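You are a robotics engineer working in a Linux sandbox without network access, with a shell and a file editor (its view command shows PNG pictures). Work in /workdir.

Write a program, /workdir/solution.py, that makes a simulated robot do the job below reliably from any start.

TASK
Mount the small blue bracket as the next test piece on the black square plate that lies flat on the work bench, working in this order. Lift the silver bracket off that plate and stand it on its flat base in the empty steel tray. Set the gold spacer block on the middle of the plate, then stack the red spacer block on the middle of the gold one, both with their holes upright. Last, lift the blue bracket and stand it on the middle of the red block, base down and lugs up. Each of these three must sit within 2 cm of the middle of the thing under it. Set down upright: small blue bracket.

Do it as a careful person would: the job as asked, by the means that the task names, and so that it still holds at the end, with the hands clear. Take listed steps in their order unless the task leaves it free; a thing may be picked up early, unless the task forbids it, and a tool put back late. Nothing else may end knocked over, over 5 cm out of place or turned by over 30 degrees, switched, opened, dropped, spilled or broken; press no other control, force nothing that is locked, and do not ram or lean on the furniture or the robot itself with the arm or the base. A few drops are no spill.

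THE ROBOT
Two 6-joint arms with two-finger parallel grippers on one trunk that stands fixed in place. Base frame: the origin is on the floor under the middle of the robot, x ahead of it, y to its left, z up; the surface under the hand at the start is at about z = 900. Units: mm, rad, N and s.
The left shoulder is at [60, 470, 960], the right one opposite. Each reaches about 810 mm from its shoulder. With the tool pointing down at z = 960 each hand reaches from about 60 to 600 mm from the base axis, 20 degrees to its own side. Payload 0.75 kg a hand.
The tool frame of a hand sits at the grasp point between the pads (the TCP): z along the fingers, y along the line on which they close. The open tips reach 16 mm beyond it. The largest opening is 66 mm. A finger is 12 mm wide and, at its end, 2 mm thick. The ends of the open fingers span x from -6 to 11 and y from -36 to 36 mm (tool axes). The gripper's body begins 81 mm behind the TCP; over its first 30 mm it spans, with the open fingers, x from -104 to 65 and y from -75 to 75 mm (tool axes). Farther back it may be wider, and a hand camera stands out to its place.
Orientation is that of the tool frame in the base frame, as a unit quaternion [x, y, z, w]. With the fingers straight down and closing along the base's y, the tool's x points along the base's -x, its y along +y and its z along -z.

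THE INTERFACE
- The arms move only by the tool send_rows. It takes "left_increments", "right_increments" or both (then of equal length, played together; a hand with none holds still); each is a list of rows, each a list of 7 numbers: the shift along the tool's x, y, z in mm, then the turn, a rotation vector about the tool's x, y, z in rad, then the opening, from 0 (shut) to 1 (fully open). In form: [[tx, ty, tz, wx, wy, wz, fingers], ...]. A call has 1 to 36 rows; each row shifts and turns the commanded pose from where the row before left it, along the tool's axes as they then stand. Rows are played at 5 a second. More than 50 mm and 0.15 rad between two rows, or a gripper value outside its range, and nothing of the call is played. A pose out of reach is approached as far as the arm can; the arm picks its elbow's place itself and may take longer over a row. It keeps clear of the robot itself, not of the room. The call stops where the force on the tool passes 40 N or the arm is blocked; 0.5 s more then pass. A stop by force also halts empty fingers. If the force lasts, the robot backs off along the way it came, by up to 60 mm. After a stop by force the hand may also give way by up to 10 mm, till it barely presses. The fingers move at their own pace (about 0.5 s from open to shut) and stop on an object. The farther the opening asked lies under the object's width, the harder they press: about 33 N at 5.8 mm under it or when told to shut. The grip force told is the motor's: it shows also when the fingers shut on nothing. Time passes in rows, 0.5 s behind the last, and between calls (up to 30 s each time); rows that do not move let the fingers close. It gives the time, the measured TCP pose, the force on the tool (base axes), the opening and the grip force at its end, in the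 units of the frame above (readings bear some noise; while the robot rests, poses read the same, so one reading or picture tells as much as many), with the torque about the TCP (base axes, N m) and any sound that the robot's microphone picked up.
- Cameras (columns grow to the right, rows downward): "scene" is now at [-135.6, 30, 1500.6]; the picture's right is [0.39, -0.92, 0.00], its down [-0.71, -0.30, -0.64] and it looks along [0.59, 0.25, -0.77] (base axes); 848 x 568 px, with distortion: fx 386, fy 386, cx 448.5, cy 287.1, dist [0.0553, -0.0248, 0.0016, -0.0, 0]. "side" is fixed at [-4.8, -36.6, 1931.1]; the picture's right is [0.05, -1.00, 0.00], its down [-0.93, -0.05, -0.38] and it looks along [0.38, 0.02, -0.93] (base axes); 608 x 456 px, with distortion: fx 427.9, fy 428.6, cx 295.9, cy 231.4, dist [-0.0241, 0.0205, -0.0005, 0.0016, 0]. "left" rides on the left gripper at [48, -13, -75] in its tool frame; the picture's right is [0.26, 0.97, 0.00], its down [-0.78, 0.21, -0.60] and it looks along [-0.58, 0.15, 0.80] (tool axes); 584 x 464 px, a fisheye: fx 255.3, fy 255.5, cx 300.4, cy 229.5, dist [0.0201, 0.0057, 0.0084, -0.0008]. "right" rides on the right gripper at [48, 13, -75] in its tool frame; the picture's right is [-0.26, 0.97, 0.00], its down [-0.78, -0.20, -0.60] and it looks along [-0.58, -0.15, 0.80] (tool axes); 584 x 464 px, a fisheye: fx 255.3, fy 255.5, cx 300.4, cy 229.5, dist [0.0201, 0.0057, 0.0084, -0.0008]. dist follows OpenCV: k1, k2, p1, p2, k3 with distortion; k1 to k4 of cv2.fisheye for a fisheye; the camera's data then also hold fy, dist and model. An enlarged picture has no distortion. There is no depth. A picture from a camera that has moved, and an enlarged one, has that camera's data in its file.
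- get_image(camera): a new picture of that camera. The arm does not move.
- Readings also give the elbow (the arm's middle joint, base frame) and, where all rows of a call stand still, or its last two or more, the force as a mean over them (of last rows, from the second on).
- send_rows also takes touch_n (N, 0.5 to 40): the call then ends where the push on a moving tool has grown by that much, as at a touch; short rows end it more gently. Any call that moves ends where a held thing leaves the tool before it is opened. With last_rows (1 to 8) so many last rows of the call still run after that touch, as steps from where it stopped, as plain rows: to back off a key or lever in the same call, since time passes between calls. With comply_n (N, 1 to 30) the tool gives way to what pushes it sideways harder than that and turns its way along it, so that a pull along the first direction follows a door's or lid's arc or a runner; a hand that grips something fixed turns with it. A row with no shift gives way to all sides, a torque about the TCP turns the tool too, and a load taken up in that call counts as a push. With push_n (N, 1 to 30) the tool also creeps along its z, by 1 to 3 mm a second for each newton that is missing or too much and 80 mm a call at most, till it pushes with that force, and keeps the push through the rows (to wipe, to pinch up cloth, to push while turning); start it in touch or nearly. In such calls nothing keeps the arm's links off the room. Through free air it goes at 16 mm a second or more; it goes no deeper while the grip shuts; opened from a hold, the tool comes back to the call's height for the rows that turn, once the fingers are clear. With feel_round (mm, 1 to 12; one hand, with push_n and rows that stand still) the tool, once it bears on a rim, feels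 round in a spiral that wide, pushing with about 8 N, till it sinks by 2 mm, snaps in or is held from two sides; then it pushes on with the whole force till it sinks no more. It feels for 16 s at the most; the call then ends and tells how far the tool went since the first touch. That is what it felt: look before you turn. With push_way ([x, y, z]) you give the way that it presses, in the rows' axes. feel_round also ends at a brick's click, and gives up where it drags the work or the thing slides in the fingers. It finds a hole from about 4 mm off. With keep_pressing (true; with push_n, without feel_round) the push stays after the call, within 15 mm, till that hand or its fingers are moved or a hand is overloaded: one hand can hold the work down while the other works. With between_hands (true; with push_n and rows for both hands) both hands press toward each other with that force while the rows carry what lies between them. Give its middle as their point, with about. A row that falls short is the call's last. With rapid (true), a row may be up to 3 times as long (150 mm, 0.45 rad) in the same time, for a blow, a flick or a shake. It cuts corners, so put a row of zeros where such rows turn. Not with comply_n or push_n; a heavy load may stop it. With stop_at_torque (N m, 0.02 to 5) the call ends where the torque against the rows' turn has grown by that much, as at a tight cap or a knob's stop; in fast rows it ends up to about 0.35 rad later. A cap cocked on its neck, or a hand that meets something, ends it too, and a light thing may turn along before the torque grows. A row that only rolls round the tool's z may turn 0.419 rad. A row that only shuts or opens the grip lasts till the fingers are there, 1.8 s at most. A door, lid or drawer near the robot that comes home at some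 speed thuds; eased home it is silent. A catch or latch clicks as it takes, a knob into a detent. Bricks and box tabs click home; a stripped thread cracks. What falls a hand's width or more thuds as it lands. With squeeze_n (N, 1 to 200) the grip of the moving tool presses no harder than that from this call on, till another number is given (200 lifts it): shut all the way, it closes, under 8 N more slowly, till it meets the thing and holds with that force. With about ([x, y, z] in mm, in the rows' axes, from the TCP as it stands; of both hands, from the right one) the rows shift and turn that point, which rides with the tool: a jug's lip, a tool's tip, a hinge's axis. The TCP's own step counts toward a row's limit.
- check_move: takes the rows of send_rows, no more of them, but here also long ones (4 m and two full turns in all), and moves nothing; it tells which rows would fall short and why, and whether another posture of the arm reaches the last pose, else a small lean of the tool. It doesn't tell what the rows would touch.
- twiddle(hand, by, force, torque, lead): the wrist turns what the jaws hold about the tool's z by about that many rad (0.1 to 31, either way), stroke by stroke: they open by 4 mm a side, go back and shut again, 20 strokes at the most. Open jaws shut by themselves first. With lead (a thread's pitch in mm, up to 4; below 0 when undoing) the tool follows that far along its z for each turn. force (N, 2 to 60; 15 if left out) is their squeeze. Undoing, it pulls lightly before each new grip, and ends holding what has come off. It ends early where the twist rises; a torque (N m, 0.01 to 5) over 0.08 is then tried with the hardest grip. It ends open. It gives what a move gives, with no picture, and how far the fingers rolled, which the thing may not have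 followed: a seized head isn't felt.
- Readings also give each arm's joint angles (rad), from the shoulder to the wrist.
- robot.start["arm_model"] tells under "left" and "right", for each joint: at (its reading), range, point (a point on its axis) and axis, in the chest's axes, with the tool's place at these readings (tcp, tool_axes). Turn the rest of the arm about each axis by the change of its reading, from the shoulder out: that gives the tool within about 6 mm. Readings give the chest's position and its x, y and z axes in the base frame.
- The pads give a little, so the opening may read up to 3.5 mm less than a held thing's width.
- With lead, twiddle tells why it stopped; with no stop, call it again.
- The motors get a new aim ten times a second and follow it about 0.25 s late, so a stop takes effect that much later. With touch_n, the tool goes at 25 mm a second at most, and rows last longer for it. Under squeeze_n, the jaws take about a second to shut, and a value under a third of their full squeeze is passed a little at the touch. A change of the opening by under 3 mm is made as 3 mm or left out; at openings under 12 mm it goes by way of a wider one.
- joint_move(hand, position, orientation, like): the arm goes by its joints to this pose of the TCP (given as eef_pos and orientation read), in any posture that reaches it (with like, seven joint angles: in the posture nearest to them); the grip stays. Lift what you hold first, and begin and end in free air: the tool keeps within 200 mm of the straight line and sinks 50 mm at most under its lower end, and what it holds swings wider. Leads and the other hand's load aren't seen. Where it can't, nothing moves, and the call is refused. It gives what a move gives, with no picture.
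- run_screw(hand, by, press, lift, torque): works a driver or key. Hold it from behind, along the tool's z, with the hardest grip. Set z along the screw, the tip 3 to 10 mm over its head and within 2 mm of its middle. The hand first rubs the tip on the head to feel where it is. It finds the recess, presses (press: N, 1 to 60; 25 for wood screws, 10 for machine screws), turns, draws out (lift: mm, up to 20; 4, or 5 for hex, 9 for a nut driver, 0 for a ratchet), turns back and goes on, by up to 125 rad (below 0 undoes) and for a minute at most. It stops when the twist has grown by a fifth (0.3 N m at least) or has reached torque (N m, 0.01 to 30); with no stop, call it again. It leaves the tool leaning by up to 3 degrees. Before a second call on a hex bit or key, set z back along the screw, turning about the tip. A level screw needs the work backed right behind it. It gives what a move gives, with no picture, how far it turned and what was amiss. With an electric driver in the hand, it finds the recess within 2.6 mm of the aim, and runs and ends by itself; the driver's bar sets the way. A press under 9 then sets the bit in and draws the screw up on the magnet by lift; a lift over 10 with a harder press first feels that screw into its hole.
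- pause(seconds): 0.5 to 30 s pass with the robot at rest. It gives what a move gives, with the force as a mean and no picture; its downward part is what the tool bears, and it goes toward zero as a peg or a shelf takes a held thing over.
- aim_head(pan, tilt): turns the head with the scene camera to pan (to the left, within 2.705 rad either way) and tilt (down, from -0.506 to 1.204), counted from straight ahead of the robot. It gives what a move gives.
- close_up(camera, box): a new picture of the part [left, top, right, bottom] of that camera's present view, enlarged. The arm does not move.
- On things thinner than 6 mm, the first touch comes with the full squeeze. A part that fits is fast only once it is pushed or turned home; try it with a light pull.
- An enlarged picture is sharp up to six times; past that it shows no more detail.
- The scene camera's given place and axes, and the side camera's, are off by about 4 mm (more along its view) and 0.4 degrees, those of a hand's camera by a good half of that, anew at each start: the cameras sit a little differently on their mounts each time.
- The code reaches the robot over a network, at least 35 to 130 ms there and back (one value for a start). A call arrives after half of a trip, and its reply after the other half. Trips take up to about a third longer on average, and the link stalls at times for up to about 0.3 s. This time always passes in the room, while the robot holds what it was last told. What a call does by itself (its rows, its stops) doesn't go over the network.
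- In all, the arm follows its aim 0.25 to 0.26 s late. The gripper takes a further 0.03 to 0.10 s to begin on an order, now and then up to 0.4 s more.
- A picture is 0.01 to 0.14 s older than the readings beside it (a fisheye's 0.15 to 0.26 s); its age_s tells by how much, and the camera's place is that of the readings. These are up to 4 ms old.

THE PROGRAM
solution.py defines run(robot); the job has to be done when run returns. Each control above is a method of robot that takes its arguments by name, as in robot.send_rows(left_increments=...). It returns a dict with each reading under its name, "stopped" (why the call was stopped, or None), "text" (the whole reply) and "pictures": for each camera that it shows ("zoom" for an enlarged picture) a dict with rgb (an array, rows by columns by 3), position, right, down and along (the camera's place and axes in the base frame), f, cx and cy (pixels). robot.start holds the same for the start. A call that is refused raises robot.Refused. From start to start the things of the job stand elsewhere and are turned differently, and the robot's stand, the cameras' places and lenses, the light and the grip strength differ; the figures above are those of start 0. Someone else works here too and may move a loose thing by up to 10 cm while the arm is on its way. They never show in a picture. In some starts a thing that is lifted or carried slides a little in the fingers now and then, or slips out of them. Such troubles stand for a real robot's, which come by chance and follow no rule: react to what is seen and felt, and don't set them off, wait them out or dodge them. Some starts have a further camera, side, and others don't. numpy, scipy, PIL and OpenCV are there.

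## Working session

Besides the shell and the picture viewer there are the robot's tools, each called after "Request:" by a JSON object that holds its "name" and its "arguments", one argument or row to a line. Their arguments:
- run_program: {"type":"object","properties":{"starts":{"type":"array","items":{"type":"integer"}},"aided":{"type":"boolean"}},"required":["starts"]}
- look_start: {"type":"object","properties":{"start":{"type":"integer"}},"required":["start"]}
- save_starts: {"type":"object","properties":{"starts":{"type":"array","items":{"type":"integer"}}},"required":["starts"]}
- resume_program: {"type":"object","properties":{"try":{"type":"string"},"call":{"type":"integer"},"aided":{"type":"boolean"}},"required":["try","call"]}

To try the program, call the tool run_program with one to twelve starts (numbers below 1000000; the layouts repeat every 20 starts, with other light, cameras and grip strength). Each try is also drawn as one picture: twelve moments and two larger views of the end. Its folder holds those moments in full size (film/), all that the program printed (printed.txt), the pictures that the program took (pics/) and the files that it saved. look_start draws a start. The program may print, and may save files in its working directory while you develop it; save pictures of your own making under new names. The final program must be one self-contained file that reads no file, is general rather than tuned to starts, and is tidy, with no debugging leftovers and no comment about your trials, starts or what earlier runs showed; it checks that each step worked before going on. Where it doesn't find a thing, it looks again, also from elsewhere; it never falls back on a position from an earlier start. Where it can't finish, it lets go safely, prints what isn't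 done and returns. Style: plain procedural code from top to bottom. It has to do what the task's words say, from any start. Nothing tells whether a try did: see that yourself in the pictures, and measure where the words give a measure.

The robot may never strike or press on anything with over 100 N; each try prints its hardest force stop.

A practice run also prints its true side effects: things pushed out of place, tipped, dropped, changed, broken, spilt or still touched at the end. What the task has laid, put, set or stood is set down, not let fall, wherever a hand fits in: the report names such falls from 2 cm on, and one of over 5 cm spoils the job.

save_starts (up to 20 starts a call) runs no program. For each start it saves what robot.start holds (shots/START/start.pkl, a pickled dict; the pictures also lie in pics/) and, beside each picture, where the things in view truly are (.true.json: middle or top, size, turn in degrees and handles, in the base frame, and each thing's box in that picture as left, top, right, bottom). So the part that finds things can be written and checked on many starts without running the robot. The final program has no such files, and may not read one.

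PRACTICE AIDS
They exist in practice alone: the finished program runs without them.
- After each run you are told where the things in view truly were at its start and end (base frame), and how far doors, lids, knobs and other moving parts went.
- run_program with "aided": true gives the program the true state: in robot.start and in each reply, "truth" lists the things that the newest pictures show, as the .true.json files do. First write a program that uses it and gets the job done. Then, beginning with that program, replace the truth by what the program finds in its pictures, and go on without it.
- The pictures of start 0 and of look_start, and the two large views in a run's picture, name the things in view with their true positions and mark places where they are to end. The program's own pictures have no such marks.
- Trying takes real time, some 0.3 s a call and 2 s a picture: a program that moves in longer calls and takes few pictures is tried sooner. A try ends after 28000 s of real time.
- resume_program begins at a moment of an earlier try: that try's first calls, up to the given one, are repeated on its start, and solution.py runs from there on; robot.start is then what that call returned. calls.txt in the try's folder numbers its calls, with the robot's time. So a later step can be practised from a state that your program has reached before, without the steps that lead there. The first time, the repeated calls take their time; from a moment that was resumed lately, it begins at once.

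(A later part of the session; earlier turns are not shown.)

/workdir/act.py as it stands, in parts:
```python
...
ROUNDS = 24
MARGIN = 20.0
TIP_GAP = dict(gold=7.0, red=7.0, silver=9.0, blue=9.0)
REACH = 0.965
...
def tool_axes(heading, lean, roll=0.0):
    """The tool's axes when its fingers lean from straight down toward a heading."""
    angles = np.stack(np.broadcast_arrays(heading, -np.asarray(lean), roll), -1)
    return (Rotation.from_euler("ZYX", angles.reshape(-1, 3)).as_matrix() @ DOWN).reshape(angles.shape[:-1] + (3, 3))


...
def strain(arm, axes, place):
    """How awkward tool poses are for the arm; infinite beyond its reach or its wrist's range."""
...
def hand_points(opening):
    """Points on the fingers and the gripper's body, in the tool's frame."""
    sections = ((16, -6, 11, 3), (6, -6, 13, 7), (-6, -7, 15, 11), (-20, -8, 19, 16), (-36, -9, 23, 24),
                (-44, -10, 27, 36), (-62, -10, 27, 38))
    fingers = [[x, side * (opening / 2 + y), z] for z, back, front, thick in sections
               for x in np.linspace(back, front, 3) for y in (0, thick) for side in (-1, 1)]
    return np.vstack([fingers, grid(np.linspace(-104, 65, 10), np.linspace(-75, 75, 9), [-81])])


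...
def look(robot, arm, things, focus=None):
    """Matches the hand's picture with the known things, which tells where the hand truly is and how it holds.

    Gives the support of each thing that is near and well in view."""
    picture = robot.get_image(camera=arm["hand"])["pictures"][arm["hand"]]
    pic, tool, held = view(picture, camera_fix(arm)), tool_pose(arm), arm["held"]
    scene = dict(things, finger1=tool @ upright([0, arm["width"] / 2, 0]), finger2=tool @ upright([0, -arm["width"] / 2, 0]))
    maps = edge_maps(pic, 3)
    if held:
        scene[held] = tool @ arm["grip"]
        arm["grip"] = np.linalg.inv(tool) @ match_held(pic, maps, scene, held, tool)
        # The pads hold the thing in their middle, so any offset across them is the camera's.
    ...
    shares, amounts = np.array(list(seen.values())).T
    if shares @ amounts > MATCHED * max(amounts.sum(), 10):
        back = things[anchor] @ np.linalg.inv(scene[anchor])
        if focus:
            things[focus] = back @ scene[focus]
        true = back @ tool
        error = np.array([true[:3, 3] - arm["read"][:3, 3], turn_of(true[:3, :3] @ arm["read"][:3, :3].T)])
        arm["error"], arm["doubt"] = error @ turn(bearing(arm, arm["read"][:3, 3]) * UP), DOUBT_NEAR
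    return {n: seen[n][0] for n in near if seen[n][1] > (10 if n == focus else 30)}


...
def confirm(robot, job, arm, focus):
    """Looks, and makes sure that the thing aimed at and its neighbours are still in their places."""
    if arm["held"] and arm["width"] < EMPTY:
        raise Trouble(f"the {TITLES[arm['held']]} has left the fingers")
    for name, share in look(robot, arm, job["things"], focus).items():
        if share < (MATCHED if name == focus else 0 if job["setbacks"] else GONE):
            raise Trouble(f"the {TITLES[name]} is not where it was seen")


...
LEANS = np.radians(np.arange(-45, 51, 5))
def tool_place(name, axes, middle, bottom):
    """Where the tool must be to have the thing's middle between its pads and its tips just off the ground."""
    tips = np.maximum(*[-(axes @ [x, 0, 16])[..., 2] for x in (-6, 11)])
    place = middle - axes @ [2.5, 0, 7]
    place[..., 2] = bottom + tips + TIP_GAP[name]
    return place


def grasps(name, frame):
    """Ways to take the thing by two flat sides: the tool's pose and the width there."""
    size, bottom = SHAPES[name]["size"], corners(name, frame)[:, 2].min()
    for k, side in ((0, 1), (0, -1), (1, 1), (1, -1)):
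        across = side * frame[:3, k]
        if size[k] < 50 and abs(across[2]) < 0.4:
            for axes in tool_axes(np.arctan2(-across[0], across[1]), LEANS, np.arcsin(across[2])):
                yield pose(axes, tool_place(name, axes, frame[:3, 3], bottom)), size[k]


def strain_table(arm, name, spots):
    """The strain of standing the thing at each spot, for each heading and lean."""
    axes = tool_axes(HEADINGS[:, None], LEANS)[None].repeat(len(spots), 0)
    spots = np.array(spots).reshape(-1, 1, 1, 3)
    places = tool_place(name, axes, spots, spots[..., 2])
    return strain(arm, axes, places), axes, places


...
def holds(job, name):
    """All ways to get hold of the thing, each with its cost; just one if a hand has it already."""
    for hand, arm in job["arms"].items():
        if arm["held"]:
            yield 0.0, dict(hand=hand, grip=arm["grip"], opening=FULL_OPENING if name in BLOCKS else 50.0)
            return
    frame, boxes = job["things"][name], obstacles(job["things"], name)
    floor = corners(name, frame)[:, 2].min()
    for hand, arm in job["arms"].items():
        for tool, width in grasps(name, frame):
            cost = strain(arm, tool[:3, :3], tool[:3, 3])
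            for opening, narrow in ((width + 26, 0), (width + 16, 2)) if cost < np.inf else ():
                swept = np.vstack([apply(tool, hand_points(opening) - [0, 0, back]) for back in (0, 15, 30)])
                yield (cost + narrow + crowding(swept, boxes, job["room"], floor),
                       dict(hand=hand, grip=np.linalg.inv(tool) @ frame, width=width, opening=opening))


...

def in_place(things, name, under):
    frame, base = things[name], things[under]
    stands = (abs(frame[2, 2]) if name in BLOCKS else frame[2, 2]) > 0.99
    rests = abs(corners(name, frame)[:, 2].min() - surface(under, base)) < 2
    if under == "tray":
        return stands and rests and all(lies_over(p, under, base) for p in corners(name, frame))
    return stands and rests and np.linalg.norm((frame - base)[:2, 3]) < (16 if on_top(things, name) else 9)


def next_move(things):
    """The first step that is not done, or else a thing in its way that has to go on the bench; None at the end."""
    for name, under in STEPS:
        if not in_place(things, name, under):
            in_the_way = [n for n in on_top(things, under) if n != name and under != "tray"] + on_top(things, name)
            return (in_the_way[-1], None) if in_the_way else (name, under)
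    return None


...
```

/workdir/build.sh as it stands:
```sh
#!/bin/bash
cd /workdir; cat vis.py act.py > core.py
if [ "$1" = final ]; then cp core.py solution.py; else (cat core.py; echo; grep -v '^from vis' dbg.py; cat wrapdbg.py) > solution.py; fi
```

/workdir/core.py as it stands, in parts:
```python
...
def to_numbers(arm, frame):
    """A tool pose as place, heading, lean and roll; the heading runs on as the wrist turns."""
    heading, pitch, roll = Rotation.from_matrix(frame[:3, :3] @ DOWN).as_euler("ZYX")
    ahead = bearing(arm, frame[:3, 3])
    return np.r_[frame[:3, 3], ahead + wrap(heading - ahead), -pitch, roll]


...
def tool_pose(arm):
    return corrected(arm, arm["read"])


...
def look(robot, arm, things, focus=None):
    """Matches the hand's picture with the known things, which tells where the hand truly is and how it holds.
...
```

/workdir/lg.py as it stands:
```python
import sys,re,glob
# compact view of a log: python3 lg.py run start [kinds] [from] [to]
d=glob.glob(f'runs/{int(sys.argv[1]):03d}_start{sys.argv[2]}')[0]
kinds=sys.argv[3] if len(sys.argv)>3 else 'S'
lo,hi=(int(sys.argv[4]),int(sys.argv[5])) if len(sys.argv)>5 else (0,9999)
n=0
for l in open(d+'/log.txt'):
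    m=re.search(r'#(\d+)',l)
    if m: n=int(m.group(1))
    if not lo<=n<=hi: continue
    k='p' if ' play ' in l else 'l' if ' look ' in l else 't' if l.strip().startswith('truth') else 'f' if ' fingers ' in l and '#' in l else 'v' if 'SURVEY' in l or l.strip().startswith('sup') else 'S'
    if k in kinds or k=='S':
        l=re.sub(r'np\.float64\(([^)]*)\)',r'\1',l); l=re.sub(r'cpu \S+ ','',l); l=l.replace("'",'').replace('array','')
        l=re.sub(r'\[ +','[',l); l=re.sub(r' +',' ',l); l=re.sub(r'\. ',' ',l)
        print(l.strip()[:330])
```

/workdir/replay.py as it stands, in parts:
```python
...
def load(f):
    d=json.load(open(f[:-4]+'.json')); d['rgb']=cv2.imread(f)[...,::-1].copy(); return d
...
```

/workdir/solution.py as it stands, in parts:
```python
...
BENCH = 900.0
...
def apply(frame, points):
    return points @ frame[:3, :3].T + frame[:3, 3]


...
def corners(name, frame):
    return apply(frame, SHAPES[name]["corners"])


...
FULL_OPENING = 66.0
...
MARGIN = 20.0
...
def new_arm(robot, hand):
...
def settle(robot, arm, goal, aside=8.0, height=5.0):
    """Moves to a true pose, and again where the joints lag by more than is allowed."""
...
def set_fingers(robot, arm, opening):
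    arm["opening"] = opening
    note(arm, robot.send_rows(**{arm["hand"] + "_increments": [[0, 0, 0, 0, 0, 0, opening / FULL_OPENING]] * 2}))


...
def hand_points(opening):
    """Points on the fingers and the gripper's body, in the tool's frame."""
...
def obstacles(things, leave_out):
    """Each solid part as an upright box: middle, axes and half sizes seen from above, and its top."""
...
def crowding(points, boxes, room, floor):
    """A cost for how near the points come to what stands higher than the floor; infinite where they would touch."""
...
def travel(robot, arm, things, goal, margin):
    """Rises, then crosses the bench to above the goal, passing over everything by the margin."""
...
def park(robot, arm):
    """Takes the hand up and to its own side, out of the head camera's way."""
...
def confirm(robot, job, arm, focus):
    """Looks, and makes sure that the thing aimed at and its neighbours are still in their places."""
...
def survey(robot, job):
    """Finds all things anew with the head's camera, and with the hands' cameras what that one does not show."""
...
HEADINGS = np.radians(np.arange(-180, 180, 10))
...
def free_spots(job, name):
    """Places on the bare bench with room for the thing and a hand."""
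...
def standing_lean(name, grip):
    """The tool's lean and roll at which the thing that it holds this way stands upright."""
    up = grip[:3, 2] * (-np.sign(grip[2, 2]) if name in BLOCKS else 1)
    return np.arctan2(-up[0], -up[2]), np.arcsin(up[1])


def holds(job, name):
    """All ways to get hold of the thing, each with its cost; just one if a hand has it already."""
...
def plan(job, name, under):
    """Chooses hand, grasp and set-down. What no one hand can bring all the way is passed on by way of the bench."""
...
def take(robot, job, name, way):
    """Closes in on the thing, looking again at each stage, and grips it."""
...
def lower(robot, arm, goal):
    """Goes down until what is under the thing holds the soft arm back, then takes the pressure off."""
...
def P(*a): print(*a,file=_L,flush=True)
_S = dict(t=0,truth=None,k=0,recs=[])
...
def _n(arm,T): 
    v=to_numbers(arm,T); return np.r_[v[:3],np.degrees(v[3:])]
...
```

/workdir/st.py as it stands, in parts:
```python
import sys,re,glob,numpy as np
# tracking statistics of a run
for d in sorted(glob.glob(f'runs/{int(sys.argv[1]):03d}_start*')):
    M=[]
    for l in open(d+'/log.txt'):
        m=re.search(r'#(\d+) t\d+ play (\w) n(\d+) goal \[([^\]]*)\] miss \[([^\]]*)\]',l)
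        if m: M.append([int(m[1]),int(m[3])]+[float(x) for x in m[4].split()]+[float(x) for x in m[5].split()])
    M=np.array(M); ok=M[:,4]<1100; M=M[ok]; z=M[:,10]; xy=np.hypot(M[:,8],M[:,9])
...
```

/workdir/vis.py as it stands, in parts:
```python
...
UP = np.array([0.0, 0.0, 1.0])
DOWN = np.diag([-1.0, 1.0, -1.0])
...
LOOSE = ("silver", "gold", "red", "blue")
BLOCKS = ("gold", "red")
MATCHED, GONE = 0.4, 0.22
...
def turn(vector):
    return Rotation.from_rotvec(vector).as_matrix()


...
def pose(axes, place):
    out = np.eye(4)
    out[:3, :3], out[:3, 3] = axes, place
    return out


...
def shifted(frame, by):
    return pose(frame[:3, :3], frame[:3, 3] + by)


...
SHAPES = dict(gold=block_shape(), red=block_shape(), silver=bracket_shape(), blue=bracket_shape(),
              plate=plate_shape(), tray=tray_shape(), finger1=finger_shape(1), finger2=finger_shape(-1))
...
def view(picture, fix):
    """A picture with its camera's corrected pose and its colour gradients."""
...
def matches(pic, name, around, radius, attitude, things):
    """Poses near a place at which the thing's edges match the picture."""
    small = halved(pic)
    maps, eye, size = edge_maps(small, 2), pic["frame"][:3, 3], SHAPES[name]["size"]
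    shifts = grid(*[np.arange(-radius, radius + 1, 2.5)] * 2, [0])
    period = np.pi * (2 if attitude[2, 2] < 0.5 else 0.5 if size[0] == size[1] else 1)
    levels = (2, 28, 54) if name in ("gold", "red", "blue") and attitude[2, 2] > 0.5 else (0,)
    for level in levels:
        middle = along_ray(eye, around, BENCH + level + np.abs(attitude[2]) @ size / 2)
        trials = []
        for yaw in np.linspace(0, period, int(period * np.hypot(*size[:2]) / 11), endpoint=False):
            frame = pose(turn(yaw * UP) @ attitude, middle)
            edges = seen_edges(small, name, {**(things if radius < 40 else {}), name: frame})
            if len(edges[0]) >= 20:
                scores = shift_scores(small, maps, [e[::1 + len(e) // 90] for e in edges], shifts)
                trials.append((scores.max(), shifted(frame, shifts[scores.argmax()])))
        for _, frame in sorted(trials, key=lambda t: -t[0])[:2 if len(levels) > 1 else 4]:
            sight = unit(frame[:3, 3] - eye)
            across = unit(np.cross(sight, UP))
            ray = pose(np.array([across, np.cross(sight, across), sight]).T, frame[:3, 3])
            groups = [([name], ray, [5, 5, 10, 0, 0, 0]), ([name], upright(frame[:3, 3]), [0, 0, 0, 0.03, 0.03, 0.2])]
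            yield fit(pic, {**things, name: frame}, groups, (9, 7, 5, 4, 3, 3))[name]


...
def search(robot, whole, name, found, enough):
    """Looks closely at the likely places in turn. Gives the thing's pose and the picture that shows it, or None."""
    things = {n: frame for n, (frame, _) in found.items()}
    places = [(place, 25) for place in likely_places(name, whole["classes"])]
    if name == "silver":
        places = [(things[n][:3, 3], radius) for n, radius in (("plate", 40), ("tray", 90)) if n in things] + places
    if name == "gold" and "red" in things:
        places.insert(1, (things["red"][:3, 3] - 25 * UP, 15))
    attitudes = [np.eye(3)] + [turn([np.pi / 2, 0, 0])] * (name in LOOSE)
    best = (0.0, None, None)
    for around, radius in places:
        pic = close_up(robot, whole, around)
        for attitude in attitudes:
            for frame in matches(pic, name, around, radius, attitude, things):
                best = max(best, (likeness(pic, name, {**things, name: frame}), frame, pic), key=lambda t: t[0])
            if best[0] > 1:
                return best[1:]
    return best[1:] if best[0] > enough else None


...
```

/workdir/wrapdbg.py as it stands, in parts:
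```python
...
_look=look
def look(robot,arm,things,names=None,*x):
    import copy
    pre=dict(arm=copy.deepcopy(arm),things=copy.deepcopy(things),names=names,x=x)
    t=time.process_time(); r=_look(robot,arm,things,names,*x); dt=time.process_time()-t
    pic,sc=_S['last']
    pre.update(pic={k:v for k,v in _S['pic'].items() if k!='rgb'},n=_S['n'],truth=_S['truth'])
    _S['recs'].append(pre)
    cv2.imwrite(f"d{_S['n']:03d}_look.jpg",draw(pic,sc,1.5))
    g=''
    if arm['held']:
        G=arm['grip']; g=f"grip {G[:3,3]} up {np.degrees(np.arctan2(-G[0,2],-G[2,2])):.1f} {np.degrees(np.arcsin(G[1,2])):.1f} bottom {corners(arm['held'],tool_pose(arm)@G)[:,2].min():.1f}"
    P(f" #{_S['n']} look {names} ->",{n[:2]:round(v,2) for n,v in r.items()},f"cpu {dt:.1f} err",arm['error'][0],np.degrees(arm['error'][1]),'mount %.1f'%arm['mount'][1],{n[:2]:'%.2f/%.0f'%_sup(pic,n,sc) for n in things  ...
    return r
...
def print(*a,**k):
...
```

```bash
cd /workdir; python3 st.py 12; python3 lg.py 12 27 tv 130 400 | grep -v "^sup" | cut -c1-270
```

```text
012_start20 56 z mean 0.6 sd 2.3 xy rms 1.5 worst [] END t 135.2
012_start21 71 z mean 0.4 sd 2.0 xy rms 1.6 worst [] END t 186.0
012_start22 78 z mean 0.5 sd 2.6 xy rms 1.9 worst [(72, 1, 8, 2), (131, 1, 6, 3)] END t 220.3
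012_start23 65 z mean 0.4 sd 2.1 xy rms 1.7 worst [(33, 1, 6, 0)] END t 168.2
012_start24 54 z mean 0.2 sd 3.1 xy rms 1.9 worst [(69, 1, 6, 1), (102, 1, 6, 1), (135, 1, -12, 3)] END t 139.5
012_start25 65 z mean 0.4 sd 2.4 xy rms 2.0 worst [(128, 1, 7, 0)] END t 172.3
012_start26 75 z mean 0.4 sd 2.2 xy rms 2.0 worst [(67, 1, 7, 0), (157, 1, 8, 1)] END t 201.6
012_start27 115 z mean 0.5 sd 2.8 xy rms 1.5 worst [(23, 1, 11, 1), (58, 1, 6, 1), (165, 1, 13, 1), (166, 1, 6, 1), (190, 1, 12, 1)] END t 308.1
012_start28 73 z mean 0.3 sd 2.8 xy rms 1.7 worst [(11, 16, -7, 3), (56, 1, 11, 1)] END t 195.3
012_start29 57 z mean 0.3 sd 2.2 xy rms 1.7 worst [(106, 1, -7, 1)] END t 155.8
#135 t127 SURVEY {plate: ([428, -143, 902], 0, 0), tray: ([377, -339, 911], 13, 0), gold: ([429, -143, 918], -49, 0), red: ([431, -143, 942], 39, 0), blue: ([447, 9, 919], 0, 0), silver: ([378, -339, 923], 19, 0)} missing []
truth [(plain , [372.0, -340.0, 923.0], -160.0, 0), (spacer, [421.0, -145.0, 917.0], 39.0, 0), (black , [420.0, -145.0, 902.0], -90.0, 0), (spacer, [423.0, -144.0, 942.0], -50.0, 0), (small , [438.0, 7.0, 919.0], 0.0, 0), (steel , [372.0, -340.0, 911.0], -166.0, 0)]
PLAN blue->red {hand: right, width: 28.0, opening: 54.0, cost: 6.8, under: red, spot: ([430.7, -143.3, 955 ]), heading: 0.7} pick [445.4 8.7 928.4 -0.8 30 -0 ]
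SAYS Setback: the blue bracket is not where it was seen.
#151 t143 SURVEY {plate: ([427, -143, 903], 0, 0), tray: ([377, -339, 911], 13, 0), gold: ([429, -143, 917], -49, 0), red: ([431, -143, 942], 40, 0), blue: ([360, -1, 919], 1, 0), silver: ([378, -339, 923], 19, 0)} missing []
truth [(plain , [372.0, -340.0, 923.0], -160.0, 0), (spacer, [421.0, -145.0, 917.0], 39.0, 0), (black , [420.0, -145.0, 902.0], -90.0, 0), (spacer, [423.0, -144.0, 942.0], -50.0, 0), (small , [352.0, -3.0, 919.0], 1.0, 0), (steel , [372.0, -340.0, 911.0], -166.0, 0)]
PLAN blue->red {hand: right, width: 28.0, opening: 54.0, cost: 2.1, under: red, spot: ([430.7, -143.2, 955 ]), heading: 0.7} pick [360.1 -0.6 927.8 1.4 20 0 ]
truth [(plain , [372.0, -340.0, 923.0], -160.0, 0), (spacer, [421.0, -145.0, 917.0], 39.0, 0), (black , [420.0, -145.0, 902.0], -90.0, 0), (spacer, [423.0, -144.0, 942.0], -50.0, 0), (small , [352.0, -3.0, 919.0], 1.0, 0), (steel , [372.0, -340.0, 911.0], -166.0, 0)]
!! stopped in row 1 (right hand): the held thing left the tool; the commanded pose is now the measured one [stopped in row 1 (right hand): the held thing left the tool; the commanded pose is now the measured one]
SAYS Setback: the right arm stopped in row 1 (right hand): the held thing left the tool.
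#176 t168 SURVEY {plate: ([427, -143, 902], 0, 0), tray: ([377, -339, 911], 13, 0), gold: ([429, -143, 917], -49, 0), red: ([431, -143, 942], 40, 0), blue: ([358, -2, 919], 2, 0), silver: ([378, -339, 923], 19, 0)} missing []
truth [(plain , [372.0, -340.0, 923.0], -160.0, 0), (spacer, [421.0, -145.0, 917.0], 39.0, 0), (black , [420.0, -145.0, 902.0], -90.0, 0), (spacer, [423.0, -144.0, 942.0], -50.0, 0), (small , [350.0, -3.0, 919.0], 3.0, 0), (steel , [372.0, -340.0, 911.0], -166.0, 0)]
PLAN blue->red {hand: right, width: 28.0, opening: 54.0, cost: 2.0, under: red, spot: ([430.7, -143.2, 955 ]), heading: 0.7} pick [357.8 -1.6 927.8 2.4 20 -0 ]
truth [(plain , [372.0, -340.0, 923.0], -160.0, 0), (spacer, [421.0, -145.0, 917.0], 39.0, 0), (black , [420.0, -145.0, 902.0], -90.0, 0), (spacer, [423.0, -144.0, 942.0], -50.0, 0), (small , [350.0, -3.0, 919.0], 3.0, 0), (steel , [372.0, -340.0, 911.0], -166.0, 0)]
!! stopped in row 8 (right hand): the held thing left the tool; the commanded pose is now the measured one [stopped in row 8 (right hand): the held thing left the tool; the commanded pose is now the measured one]
SAYS Setback: the right arm stopped in row 8 (right hand): the held thing left the tool.
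#202 t194 SURVEY {plate: ([427, -143, 903], 0, 0), tray: ([377, -339, 911], 13, 0), gold: ([429, -143, 918], -49, 0), red: ([431, -143, 943], 39, 0), blue: ([377, -86, 919], 37, 0), silver: ([378, -339, 923], 19, 0)} missing []
truth [(plain , [372.0, -340.0, 923.0], -160.0, 0), (spacer, [421.0, -145.0, 917.0], 39.0, 0), (black , [420.0, -145.0, 902.0], -90.0, 0), (spacer, [423.0, -144.0, 942.0], -50.0, 0), (small , [370.0, -88.0, 919.0], 38.0, 0), (steel , [372.0, -340.0, 911.0], -166.0, 0)]
PLAN blue->red {hand: right, width: 28.0, opening: 54.0, cost: 8.2, under: red, spot: ([430.8, -143.2, 955 ]), heading: 0.7} pick [377.9 -85.9 927.3 37.9 15 0 ]
truth [(plain , [372.0, -340.0, 923.0], -160.0, 0), (spacer, [421.0, -145.0, 917.0], 39.0, 0), (black , [420.0, -145.0, 902.0], -90.0, 0), (spacer, [423.0, -144.0, 942.0], -50.0, 0), (small , [371.0, -89.0, 919.0], 38.0, 0), (steel , [372.0, -340.0, 911.0], -166.0, 0)]
SAYS Setback: the red block is not where it was seen.
#230 t215 SURVEY {plate: ([428, -143, 902], 0, 0), tray: ([378, -339, 911], 13, 0), gold: ([429, -143, 918], -49, 0), red: ([431, -143, 943], 40, 0), blue: ([377, -86, 919], 38, 0), silver: ([378, -339, 923], 19, 0)} missing [red, gold]
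truth [(plain , [372.0, -340.0, 923.0], -160.0, 0), (spacer, [421.0, -145.0, 917.0], 39.0, 0), (black , [420.0, -145.0, 902.0], -90.0, 0), (spacer, [423.0, -144.0, 942.0], -50.0, 0), (small , [372.0, -95.0, 967.0], 39.0, 1), (steel , [372.0, -340.0, 911.0], -166.0, 0)]
PLAN blue->None {hand: right, opening: 50.0, cost: 0.2, under: None, spot: ([352., -60., 900.]), heading: 0.9} pick [377.7 -85.3 927.5 38.2 13.7 0.1]
truth [(plain , [372.0, -340.0, 923.0], -160.0, 0), (spacer, [421.0, -145.0, 917.0], 39.0, 0), (black , [420.0, -145.0, 902.0], -90.0, 0), (spacer, [423.0, -144.0, 942.0], -50.0, 0), (small , [346.0, -59.0, 919.0], 50.0, 0), (steel , [372.0, -340.0, 911.0], -166.0, 0)]
#251 t235 SURVEY {plate: ([427, -143, 902], 0, 0), tray: ([378, -339, 911], 13, 0), gold: ([429, -143, 917], -49, 0), red: ([431, -143, 943], 40, 0), blue: ([354, -57, 919], 49, 0), silver: ([378, -339, 923], 19, 0)} missing []
truth [(plain , [372.0, -340.0, 923.0], -160.0, 0), (spacer, [421.0, -145.0, 917.0], 39.0, 0), (black , [420.0, -145.0, 902.0], -90.0, 0), (spacer, [423.0, -144.0, 942.0], -50.0, 0), (small , [346.0, -59.0, 919.0], 50.0, 0), (steel , [372.0, -340.0, 911.0], -166.0, 0)]
PLAN blue->red {hand: right, width: 28.0, opening: 54.0, cost: 0.0, under: red, spot: ([430.7, -143.2, 955 ]), heading: 0.7} pick [354.1 -56.9 927.3 49.5 15 -0 ]
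truth [(plain , [372.0, -340.0, 923.0], -160.0, 0), (spacer, [421.0, -145.0, 917.0], 39.0, 0), (black , [420.0, -145.0, 902.0], -90.0, 0), (spacer, [423.0, -144.0, 942.0], -50.0, 0), (small , [345.0, -58.0, 919.0], 50.0, 0), (steel , [372.0, -340.0, 911.0], -166.0, 0)]
SAYS Setback: the red block is not where it was seen.
#277 t256 SURVEY {plate: ([428, -143, 902], 0, 0), tray: ([378, -339, 911], 13, 0), gold: ([429, -143, 917], -49, 0), red: ([431, -143, 942], 40, 0), blue: ([353, -57, 919], 49, 0), silver: ([378, -339, 923], 19, 0)} missing [red, gold]
truth [(plain , [372.0, -340.0, 923.0], -160.0, 0), (spacer, [421.0, -145.0, 917.0], 39.0, 0), (black , [420.0, -145.0, 902.0], -90.0, 0), (spacer, [423.0, -144.0, 942.0], -50.0, 0), (small , [346.0, -65.0, 949.0], 50.0, 1), (steel , [372.0, -340.0, 911.0], -166.0, 0)]
PLAN blue->None {hand: right, opening: 50.0, cost: 0.3, under: None, spot: ([328., -12., 900.]), heading: 1.0} pick [353.8 -56.5 926.1 49.6 14.6 0 ]
truth [(plain , [372.0, -340.0, 923.0], -160.0, 0), (spacer, [421.0, -145.0, 917.0], 39.0, 0), (black , [420.0, -145.0, 902.0], -90.0, 0), (spacer, [423.0, -144.0, 942.0], -50.0, 0), (small , [320.0, -14.0, 919.0], 60.0, 0), (steel , [372.0, -340.0, 911.0], -166.0, 0)]
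#298 t275 SURVEY {plate: ([427, -143, 903], 0, 0), tray: ([378, -339, 911], 13, 0), gold: ([429, -143, 917], -49, 0), red: ([431, -143, 942], 40, 0), blue: ([328, -12, 919], 59, 0), silver: ([378, -339, 923], 19, 0)} missing []
truth [(plain , [372.0, -340.0, 923.0], -160.0, 0), (spacer, [421.0, -145.0, 917.0], 39.0, 0), (black , [420.0, -145.0, 902.0], -90.0, 0), (spacer, [423.0, -144.0, 942.0], -50.0, 0), (small , [320.0, -14.0, 919.0], 60.0, 0), (steel , [372.0, -340.0, 911.0], -166.0, 0)]
PLAN blue->red {hand: right, width: 28.0, opening: 54.0, cost: 0.0, under: red, spot: ([430.7, -143.2, 955 ]), heading: 0.7} pick [328.5 -11 927.3 59.9 15 -0 ]
truth [(plain , [372.0, -340.0, 923.0], -160.0, 0), (spacer, [421.0, -145.0, 917.0], 39.0, 0), (black , [420.0, -145.0, 902.0], -90.0, 0), (spacer, [423.0, -144.0, 942.0], -50.0, 0), (small , [320.0, -14.0, 919.0], 60.0, 0), (steel , [372.0, -340.0, 911.0], -166.0, 0)]
truth [(plain , [372.0, -340.0, 923.0], -160.0, 0), (spacer, [422.0, -144.0, 917.0], 39.0, 0), (black , [420.0, -144.0, 902.0], -90.0, 0), (spacer, [424.0, -144.0, 942.0], -50.0, 0), (small , [424.0, -145.0, 974.0], 40.0, 0), (steel , [372.0, -340.0, 911.0], -166.0, 0)]
#332 t308 SURVEY {plate: ([428, -143, 902], 0, 0), tray: ([377, -339, 911], 13, 0), gold: ([429, -143, 918], -49, 0), red: ([431, -143, 942], 39, 0), blue: ([432, -144, 974], 39, 0), silver: ([378, -339, 923], 19, 0)} missing []
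truth [(plain , [372.0, -340.0, 923.0], -160.0, 0), (spacer, [422.0, -144.0, 917.0], 39.0, 0), (black , [420.0, -144.0, 902.0], -90.0, 0), (spacer, [424.0, -144.0, 942.0], -50.0, 0), (small , [424.0, -145.0, 974.0], 40.0, 0), (steel , [372.0, -340.0, 911.0], -166.0, 0)]
SAYS Done: the silver bracket stands in the tray, and the blue one on the stack.
END t 308.1
```

```bash
cd /workdir; python3 lg.py 12 27 pl 212 226 | cut -c1-230;  python3 lg.py 12 27 pl 262 272 | cut -c1-230; python3 lg.py 12 27 l 310 320 | cut -c1-230; ls runs/012_start27/d2[126]*
```

```text
#212 look blue -> {pl: 0.95, go: 0.58, bl: 0.76} err [5.7 -8.7 -3 ] [0.3 1 -2.9] mount -1.9 {re: 0.76/8}
#214 t208 play r n1 goal [378.1 -86.5 974.8 38.6 14.8 0 ] miss [0.7 -0 0.7 -0.1 0.7 0.1] lead [1.4 1.8 25.9] F [-0.5 -0.3 -9.9] w 27.5 s [1 1]
#215 t210 play r n5 goal [423.4 -149.7 1009 40 14.8 0 ] miss [0 1.5 -1 -0.2 0.1 -0 ] lead [0.5 0.4 25.1] F [0.5 1.1 -9.2] w 27.5 s [1 1]
#216 look red -> {pl: 0.91, go: 0.43, re: 0.73} err [7.4 -3.7 -3.1] [-0.8 0.9 -3.1] mount -1.8 {tr: 0.73/17, bl: 0.72/124} grip [3 0 8.2] up 14.0 0.1 bottom 979.3
#217 t212 play r n1 goal [426.1 -147.5 1000.7 40 14 0.1] miss [0.3 0 0.2 0.1 -0.1 0 ] lead [2.5 2.2 6.7] F [-13.9 -10.5 -6.4] w 27.5 s [0 1]
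#218 look red -> {pl: 0.91, re: 0.22} err [7.5 -3.9 -2.9] [-0.7 0.9 -3.1] mount -2.0 {tr: 0.73/17, go: 0.58/23, bl: 0.69/124} grip [3 0 8.] up 13.7 0.1 bottom 973.5
SAYS Setback: the red block is not where it was seen.
#219 t214 play r n4 goal [378.1 -86.5 979.3 38.6 14.8 0 ] miss [-0.3 -1.9 -3 -0.1 -0.5 -0.1] lead [-0.2 -0.3 1.3] F [3.6 2.8 6.5] w 27.5 s [0 0]
#263 t249 play r n1 goal [353.7 -55.4 958.5 50.1 15.1 -0.1] miss [0.7 -0.1 -0.1 -0 0.4 0.1] lead [1.8 2.6 26.6] F [-0.5 0 -9.7] w 27.5 s [1 1]
#264 t252 play r n6 goal [424.2 -149.1 1007.7 40 15.1 -0 ] miss [-0.3 0.7 0.5 -0.3 0.1 -0.1] lead [0.5 0.5 25.2] F [-0.2 1.3 -9.1] w 27.5 s [1 1]
#265 look red -> {pl: 0.92, go: 0.47, re: 0.39} err [7.8 -6.7 -3 ] [0.8 1.3 -2.7] mount -1.8 {tr: 0.76/16, bl: 0.70/124} grip [2.6 0 6.7] up 14.6 0.0 bottom 981.5
SAYS Setback: the red block is not where it was seen.
#266 t254 play r n5 goal [353.7 -55.4 959.2 50.1 15.1 -0.1] miss [-0.6 -3.4 -2 -0.1 -0.5 0 ] lead [-0.2 -0.2 1.5] F [-1.2 -2.3 2.5] w 27.5 s [0 0]
#312 look red -> {pl: 0.93, go: 0.66, re: 0.73} err [8.2 -6.4 -2.8] [0.7 1.4 -2.7] mount -1.9 {tr: 0.72/16, bl: 0.72/124} grip [2.1 0 6.8] up 14.7 -0.0 bottom 980.3
#314 look red -> {pl: 0.92, re: 0.66} err [7.9 -6.8 -3.1] [0.7 1.4 -2.7] mount -1.7 {tr: 0.74/17, go: 0.54/23, bl: 0.70/125} grip [2 0 6.8] up 14.6 -0.1 bottom 971.8
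#316 look red -> {pl: 0.93, re: 0.62} err [8.1 -7 -2.9] [0.8 1.3 -2.6] mount -1.8 {tr: 0.80/14, go: 0.53/23, bl: 0.71/125} grip [2.4 0 7 ] up 14.4 -0.2 bottom 964.7
runs/012_start27/d210_look.jpg
runs/012_start27/d212_look.jpg
runs/012_start27/d216_look.jpg
runs/012_start27/d218_look.jpg
runs/012_start27/d261_look.jpg
runs/012_start27/d265_look.jpg
```

```bash
cd /workdir; python3 - <<'E'
import cv2,numpy as np
ims=[cv2.imread(f'runs/012_start27/d{n:03d}_look.jpg')[120:520,230:680] for n in (216,218,265)]
cv2.imwrite('v/a.png',np.hstack(ims))
E
```

```text
(no output)
```

View /workdir/v/a.png

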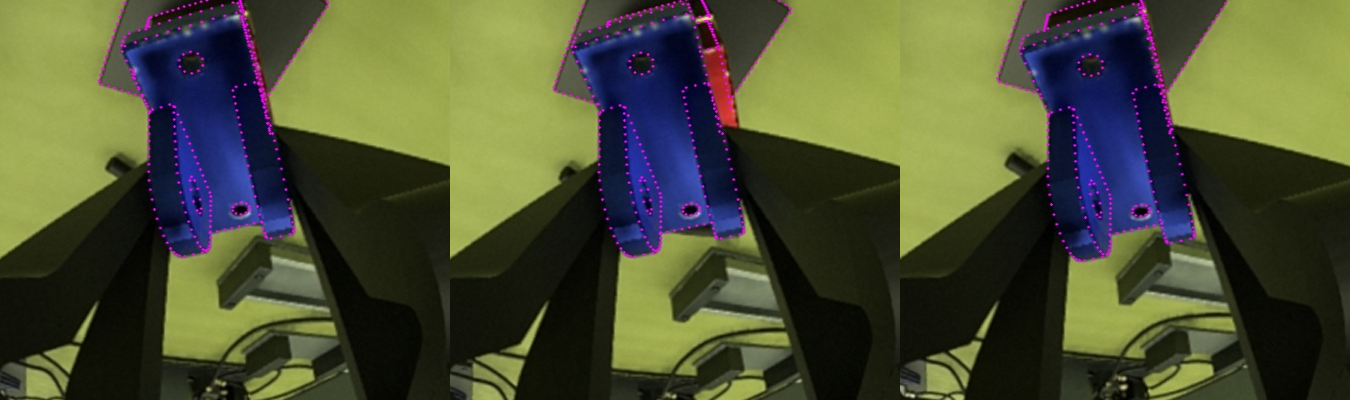

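```bash
cd /workdir; cat replay.py | head -40; ls runs/012_start27/pics | head -12; cat > t_look.py <<'E'
import pickle,glob,sys,copy,collections,json
import core
from core import *
class Rb:
    def __init__(s,pic): s.pic=pic
    def get_image(s,camera): return dict(pictures={camera:s.pic})
def looks(folder):
    recs=pickle.load(open(folder+'/looks.pkl','rb'))
    files=sorted(f for f in glob.glob(folder+'/pics/*.png') if f.endswith(('_left.png','_right.png')) and not f.split('/')[-1].startswith('000'))
    return recs,files
if __name__=='__main__':
    r,f=looks('runs/012_start27'); print(len(r),len(f),[x['n'] for x in r][:8],f[:8])
E
python3 t_look.py
```

```text
"""offline replay of the surveys of a run folder"""
import json,glob,re,os,ast,cv2,numpy as np
def load(f):
    d=json.load(open(f[:-4]+'.json')); d['rgb']=cv2.imread(f)[...,::-1].copy(); return d
def surveys(folder):
    fs=sorted(f for f in glob.glob(folder+'/pics/*.png') if ('scene' in f or 'zoom' in f) and '/000_' not in f)
    out=[]
    for f in fs:
        if 'scene' in f: out.append([f])
        else: out[-1].append(f)
    return out
class Fake:
    def __init__(s,files,V):
        s.whole=load(files[0]); s.z=[load(f) for f in files[1:]]; s.V=V; s.n=0
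    def get_image(s,camera): return dict(pictures=dict(scene=s.whole))
    def close_up_at(s,point):
        s.n+=1
        best=None
        for z in s.z:
            fr=s.V.pose(np.array([z['right'],z['down'],z['along']]).T,z['position'])
            uv=s.V.project(dict(z,frame=fr),point); d=np.abs(uv-np.array(z['rgb'].shape[1::-1])/2).max()
            if best is None or d<best[0]: best=(d,z)
        if best[0]<140: return best[1]
        # synthesise from the whole picture
        z=dict(best[1]); w=s.whole; fr=s.V.pose(np.array([w['right'],w['down'],w['along']]).T,w['position'])
        q=(point-fr[:3,3])@fr[:3,:3]; z['cx']=424-z['f']*q[0]/q[2]; z['cy']=284-z['f']*q[1]/q[2]
        u,v=np.meshgrid(np.arange(848),np.arange(568)); rays=np.stack([(u-z['cx'])/z['f'],(v-z['cy'])/z['f'],np.ones(u.shape)],-1)*800
        uv=s.V.project(dict(w,frame=fr),s.V.apply(fr,rays)).astype(np.float32)
        z['rgb']=cv2.remap(w['rgb'],uv,None,cv2.INTER_CUBIC); return z
000_left.json
000_left.png
000_right.json
000_right.png
000_scene.json
000_scene.png
000_side.json
000_side.png
005_scene.json
005_scene.png
006_zoom.json
006_zoom.png
68 68 [12, 14, 16, 18, 20, 37, 39, 41] ['runs/012_start27/pics/014_right.png', 'runs/012_start27/pics/016_right.png', 'runs/012_start27/pics/018_right.png', 'runs/012_start27/pics/020_right.png', 'runs/012_start27/pics/023_right.png', 'runs/012_start27/pics/043_right.png', 'runs/012_start27/pics/045_right.png', 'runs/012_start27/pics/047_right.png']
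```

```bash
cd /workdir; cat > t_look.py <<'E'
import pickle,glob,sys,copy,collections,json
import core
from core import *
from multiprocessing import Pool
class Rb:
    def __init__(s,pic): s.pic=pic
    def get_image(s,camera): return dict(pictures={camera:s.pic})
def looks(folder):
    recs=pickle.load(open(folder+'/looks.pkl','rb'))
    files=sorted(f for f in glob.glob(folder+'/pics/*.png') if f.endswith(('_left.png','_right.png')) and not f.split('/')[-1].startswith('000'))
    assert len(recs)==len(files)
    for r,f in zip(recs,files): yield r,dict(r['pic'],rgb=cv2.imread(f)[...,::-1].copy())
last={}
_s=core.support
def sup(pic,n,th):
    r=_s(pic,n,th); last[n]=r; return r
core.support=sup
def one(folder):
    cv2.setNumThreads(1); out=[]
    for r,pic in looks(folder):
        arm,th=copy.deepcopy(r['arm']),copy.deepcopy(r['things']); last.clear()
        res=core.look(Rb(pic),arm,th,r['names'])
        if r['names']: out.append((folder[5:],r['n'],arm['held'],r['names'],*last[r['names']],np.degrees(to_numbers(arm,tool_pose(arm))[4]),np.linalg.norm((th[r['names']]-r['things'][r['names']])[:3,3]),res))
    return out
if __name__=='__main__':
    with Pool(2) as p: A=sum(p.map(one,sorted(glob.glob(sys.argv[1]))),[])
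    pickle.dump(A,open('v/looks_out.pkl','wb'))
    G=collections.defaultdict(list)
    for a in A: G[(a[2],a[3])].append(a[4:8])
    np.set_printoptions(precision=2,suppress=True)
    for k,v in G.items():
        v=np.array(v); print(k,len(v),'share',np.percentile(v[:,0],[0,10,50]),'amount',np.percentile(v[:,1],[0,10,50,100]).round(),'moved',np.percentile(v[:,3],[50,90,100]))
    print([(a[0][4:],a[1],a[3],round(a[4],2),round(a[5]),round(a[6])) for a in A if a[4]<0.5])
E
time python3 t_look.py 'runs/01[12]_*'
```

```text
(None, 'silver') 85 share [0.6  0.69 0.74] amount [119. 124. 132. 145.] moved [0.08 0.27 0.6 ]
('silver', 'tray') 42 share [0.5  0.74 0.89] amount [10. 12. 19. 53.] moved [0.03 0.09 0.22]
(None, 'gold') 90 share [0.01 0.74 0.79] amount [63. 66. 72. 76.] moved [0.11 0.23 0.41]
('gold', 'plate') 42 share [0.86 0.89 0.93] amount [40. 42. 51. 64.] moved [0.02 0.08 0.16]
(None, 'red') 82 share [0.03 0.81 0.84] amount [63. 64. 71. 76.] moved [0.09 0.18 0.36]
('red', 'gold') 42 share [0.49 0.55 0.71] amount [27. 32. 38. 46.] moved [0.12 0.27 0.45]
(None, 'blue') 119 share [0.07 0.73 0.78] amount [110. 123. 132. 145.] moved [0.06 0.19 0.58]
('blue', 'red') 45 share [0.22 0.58 0.7 ] amount [ 8. 15. 19. 48.] moved [0.09 0.33 0.54]
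[('start15', 48, 'gold', 0.19, 72, 25), ('start16', 80, 'red', 0.03, 74, 10), ('start18', 148, 'blue', 0.1, 134, 15), ('start21', 49, 'gold', 0.01, 73, 10), ('start22', 47, 'gold', 0.34, 72, 25), ('start24', 25, 'tray', 0.5, 20, 30), ('start24', 96, 'gold', 0.49, 41, 31), ('start27', 139, 'blue', 0.07, 126, 30), ('start27', 218, 'red', 0.22, 15, 14), ('start27', 265, 'red', 0.39, 18, 15), ('start29', 49, 'gold', 0.01, 71, 20)]
real	1m5.775s
user	2m2.107s
sys	0m1.584s
```

```bash
cd /workdir; cp act.py v/act_old12.py; cp vis.py v/vis_old12.py; python3 - <<'E'
s=open('act.py').read()
def rep(a,b):
    global s
    assert s.count(a)==1,(s.count(a),a); s=s.replace(a,b)
rep('''    return {n: seen[n][0] for n in near if seen[n][1] > (10 if n == focus else 30)}''','''    return {n: seen[n] for n in near}''')
rep('Gives the support of each thing that is near and well in view.','Gives the support of each thing that is near.')
rep('''    for name, share in look(robot, arm, job["things"], focus).items():
        if share < (MATCHED if name == focus else 0 if job["setbacks"] else GONE):
''','''    for name, (share, amount) in look(robot, arm, job["things"], focus).items():
        least = MATCHED if name == focus else GONE if amount > 30 and not job["setbacks"] else 0
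        if share < least * np.clip((amount - 10) / 30, 0, 1):
''')
a=s.index('def grasps(name, frame):'); b=s.index('def strain_table(')
s=s[:a]+'''def grips(name):
    """Ways to hold the thing so that it can be stood up: its pose in the tool's frame, the width there and a cost.

    A block may be held either way up, and a bracket, if need be, by the ends of its lugs."""
    size = SHAPES[name]["size"]
    for quarter in range(4):
        for axes in tool_axes(quarter * np.pi / 2, LEANS):
            grip = np.linalg.inv(pose(axes, tool_place(name, axes, np.zeros(3), -size[2] / 2)))
            if name in BLOCKS:
                yield grip @ pose(DOWN, 0), size[1], 0
            if name in BLOCKS or quarter in (0, 2):
                yield grip, size[1], 0
            elif abs(axes[2, 0]) > 0.4:
                yield shifted(grip, 9 * UP), LUG_LENGTH, 20


'''+s[b:]
rep('''        for tool, width in grasps(name, frame):
            cost = strain(arm, tool[:3, :3], tool[:3, 3])
''','''        for grip, width, cost in grips(name):
            tool = frame @ np.linalg.inv(grip)
            cost += strain(arm, tool[:3, :3], tool[:3, 3])
''')
rep('grip=np.linalg.inv(tool) @ frame, width','grip=grip, width')
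rep('for back in (0, 15, 30)]','for back in (0, 15, 30, 55)]')
rep('np.linspace(-104, 65, 10)','np.linspace(-110, 70, 10)')
rep('MARGIN = 20.0','MARGIN = 20.0\nLUG_LENGTH = 29.0')
rep('''def in_place(things, name, under):
    frame, base = things[name], things[under]
    stands = (abs(frame[2, 2]) if name in BLOCKS else frame[2, 2]) > 0.99
''','''def uprightness(name, frame):
    return abs(frame[2, 2]) if name in BLOCKS else frame[2, 2]


def in_place(things, name, under):
    frame, base = things[name], things[under]
    stands = uprightness(name, frame) > 0.99
''')
rep('''            return (in_the_way[-1], None) if in_the_way else (name, under)
''','''            if in_the_way:
                return in_the_way[-1], None
            return name, under if uprightness(name, things[name]) > 0.9 else None
''')
rep('''"""The first step that is not done, or else a thing in its way that has to go on the bench; None at the end."""''','''"""The first step that is not done, or None at the end. What is in its way, or has tipped, goes on the bench."""''')
open('act.py','w').write(s)
s=open('vis.py').read()
rep('''    period = np.pi * (2 if attitude[2, 2] < 0.5 else 0.5 if size[0] == size[1] else 1)
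    levels = (2, 28, 54) if name in ("gold", "red", "blue") and attitude[2, 2] > 0.5 else (0,)
''','''    flat = attitude[2, 2] == 1
    period = np.pi * (2 if not flat else 0.5 if size[0] == size[1] else 1)
    levels = (2, 28, 54) if flat and name in ("gold", "red", "blue") else (0,)
    give = 0.03 if flat else 0.1
''')
rep('[0, 0, 0, 0.03, 0.03, 0.2]','[0, 0, 0, give, give, 0.2]')
rep('''    attitudes = [np.eye(3)] + [turn([np.pi / 2, 0, 0])] * (name in LOOSE)
''','''    attitudes = turn([[0, 0, 0], [np.pi / 2, 0, 0], [0, 0.3, 0], [0.5, 0, 0]] if name in LOOSE else [[0, 0, 0]])
''')
open('vis.py','w').write(s)
s=open('wrapdbg.py').read()
rep("{n[:2]:round(v,2) for n,v in r.items()}","{n[:2]:'%.2f/%.0f'%v for n,v in r.items()}")
open('wrapdbg.py','w').write(s)
E
./build.sh; cat t_plan.py; cat t_survey.py | head -30
```

```text
import json,pickle,time,sys
from core import *
import dbg
np.set_printoptions(precision=0,suppress=True,linewidth=200)
class R: pass
for s in range(20):
    r=R(); r.start=pickle.load(open(f'shots/{s}/start.pkl','rb'))
    th={}
    T=[]
    for c in('side','scene','left','right'):
        for t in json.load(open(f'shots/{s}/pics/000_{c}.true.json'))['things']:
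            t.pop('box',0)
            if t not in T: T.append(t)
    th=dbg.truth_things(T)
    room=np.zeros(MAP.shape[:2],np.float32); px=th['plate'][0,3]; ex={415:280}.get(int(px),px-190)
    room[:]=np.minimum(MAP[...,0]-ex,px+80-MAP[...,0]).clip(0)
    job=dict(things=th,room=room,arms={h:new_arm(r,h) for h in('left','right')})
    out=f'{s:2d} '
    for name,under in STEPS:
        for k in range(3):
            t=time.time()
            try: w=plan(job,name,under)
            except Trouble as e: out+='FAIL '; break
            arm=job['arms'][w['hand']]; n=to_numbers(arm,th[name]@np.linalg.inv(w['grip']))
            arm['held']=name; arm['grip']=w['grip']; T=standing_pose(arm,w['spot'],w['heading']); arm['held']=None
            d1=np.linalg.norm(wrist_offset(arm,tool_axes(*n[3:]),n[:3])); d2=np.linalg.norm(wrist_offset(arm,T[:3,:3],T[:3,3]))
            th[name]=T@w['grip']
            out+=f"{name[0]}:{w['hand'][0].upper()} c{w['cost']:.0f} l{np.degrees(n[4]):.0f} d{d1:.0f}/{d2:.0f} o{w['opening']:.0f}"+(' | ' if w['under'] else f" via{w['spot'][:2]} ")
            if w['under']: break
    print(out,round(time.time()-t,1))

def run(robot):
    import time
    s=robot.start
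    rows={}
    for h,y in(('left',470),('right',-470)):
        R=Rotation.from_quat(s[h+'_orientation']).as_matrix(); d=R.T@(np.array([300,y,1150])-s[h+'_eef_pos'])/14
        rows[h+'_increments']=[[*map(float,d),0,0,0,1]]*14
    robot.send_rows(**rows)
    r=robot.aim_head(pan=0,tilt=.85)
    global match,bring_to_rest
    m0=match
    def match(pic,name,*a):
        t=time.process_time(); r=m0(pic,name,*a); print('  match',name,np.round(a[0]),a[1],round(r[0],2),None if r[1] is None else np.round(r[1][:3,3]),round(time.process_time()-t,2)); return r
    b0=bring_to_rest
    def bring_to_rest(found):
        th=b0(found)
        ims=[cv2.resize(draw(p,th),(636,428)) for n,(f,p) in found.items()]
        ims+=[ims[0]*0]*(6-len(ims))
        cv2.imwrite('survey.jpg',np.vstack([np.hstack(ims[:3]),np.hstack(ims[3:])]))
        print('sup',{n:round(support(p,n,th)[0],2) for n,(f,p) in found.items()})
        return th
    t=time.process_time()
    th,free=survey(robot,{})
    print('cpu',time.process_time()-t)
    cv2.imwrite('free.png',free.astype(np.uint8)[::-1,::-1]*255)
    tr=truth_things(robot.get_image(camera='scene')['truth'])
    for n in tr:
        if n in th:
            e=np.degrees(turn_of(th[n][:3,:3]@tr[n][:3,:3].T)[2])
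```

```bash
cd /workdir; cat > harness.py <<'E'

# ======== test harness: makes a mess first, then runs the program
import itertools
_main=_run
def _prep(robot,job):
    for arm in job["arms"].values(): park(robot,arm)
    robot.aim_head(pan=0.0,tilt=0.85); survey(robot,job)
def _lay(robot,job,name):
    _prep(robot,job); th=job['things']; best=(np.inf,)
    spots=free_spots(job,name); rng=np.random.default_rng(int(abs(th['plate'][1,3])*7))
    spots=spots[rng.choice(len(spots),6)]; boxes=obstacles(th,name)
    for cost,h in holds(job,name):
        L=standing_lean(name,h['grip'])[0]
        if cost==np.inf or abs(L)<.6 or (name not in BLOCKS and h['width']!=LUG_LENGTH): continue
        arm=job['arms'][h['hand']]
        for s,hd in itertools.product(spots,HEADINGS[::2]):
            ax=tool_axes(hd,L-np.sign(L)*np.pi/2); T=pose(ax,0); F=T@h['grip']
            T=shifted(T,s-np.r_[F[:2,3],corners(name,F)[:,2].min()-3])
            c=cost+strain(arm,ax,T[:3,3])+rng.uniform(0,25)
            if c<best[0]:
                c+=crowding(apply(T,hand_points(h['opening'])),boxes,job['room'],BENCH)
                if c<best[0]: best=(c,h,T)
    if len(best)==1: P('HARNESS cannot lay',name); return
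    c,h,T=best; arm=job['arms'][h['hand']]
    P('HARNESS lay',name,c,_n(arm,th[name]@np.linalg.inv(h['grip'])),_n(arm,T))
    take(robot,job,name,h); travel(robot,arm,th,shifted(T,25*UP),MARGIN); confirm(robot,job,arm,None)
    settle(robot,arm,shifted(T,8*UP)); lower(robot,arm,shifted(T,-3*UP)); arm['held']=None; set_fingers(robot,arm,h['opening'])
def _rim(robot,job,name,other,edge,inward,across):
    _prep(robot,job); th=job['things']; w=plan(job,name,None); arm=job['arms'][w['hand']]; best=(np.inf,)
    F=th[other]; top=corners(other,F)[:,2].max()
    for q in range(4):
        n=turn(q*np.pi/2*UP)@[1,0,0]; half=np.abs(n)@SHAPES[other]['size']/2
        for yaw in (0,np.pi):
            G=pose(F[:3,:3]@turn((q*np.pi/2+yaw+across*np.pi/2)*UP),apply(F,n*(half-inward))); G[2,3]=top+2+SHAPES[name]['size'][2]/2
            for cost,h in holds(job,name):
                if cost>12 or h['hand']!=w['hand']: continue
                T=G@np.linalg.inv(h['grip']); c=cost+strain(arm,T[:3,:3],T[:3,3])
                if c<best[0]: best=(c,h,T)
    c,h,T=best; P('HARNESS rim',name,c)
    take(robot,job,name,h); travel(robot,arm,th,shifted(T,25*UP),MARGIN); confirm(robot,job,arm,None)
    settle(robot,arm,shifted(T,10*UP)); confirm(robot,job,arm,None); settle(robot,arm,shifted(T,2*UP),3,3); arm['held']=None; set_fingers(robot,arm,FULL_OPENING)
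def _run(robot):
    job=dict(things={},setbacks=0,arms={hand:new_arm(robot,hand) for hand in("left","right")})
    for f,*a in MESS:
        try: f(robot,job,*a)
        except Trouble as e:
            P('HARNESS trouble',e)
            for arm in job['arms'].values():
                arm['held']=None; set_fingers(robot,arm,FULL_OPENING)
    for arm in job["arms"].values(): park(robot,arm)
    P('HARNESS over')
    robot.start={**robot.start,**{k:v for k,v in _S['reply'].items() if k.startswith(('left','right'))}}
    _main(robot)
E
./build.sh; cat harness.py >> solution.py; echo "MESS=[(_lay,'red'),(_lay,'blue')]" >> solution.py
```

```text
(no output)
```

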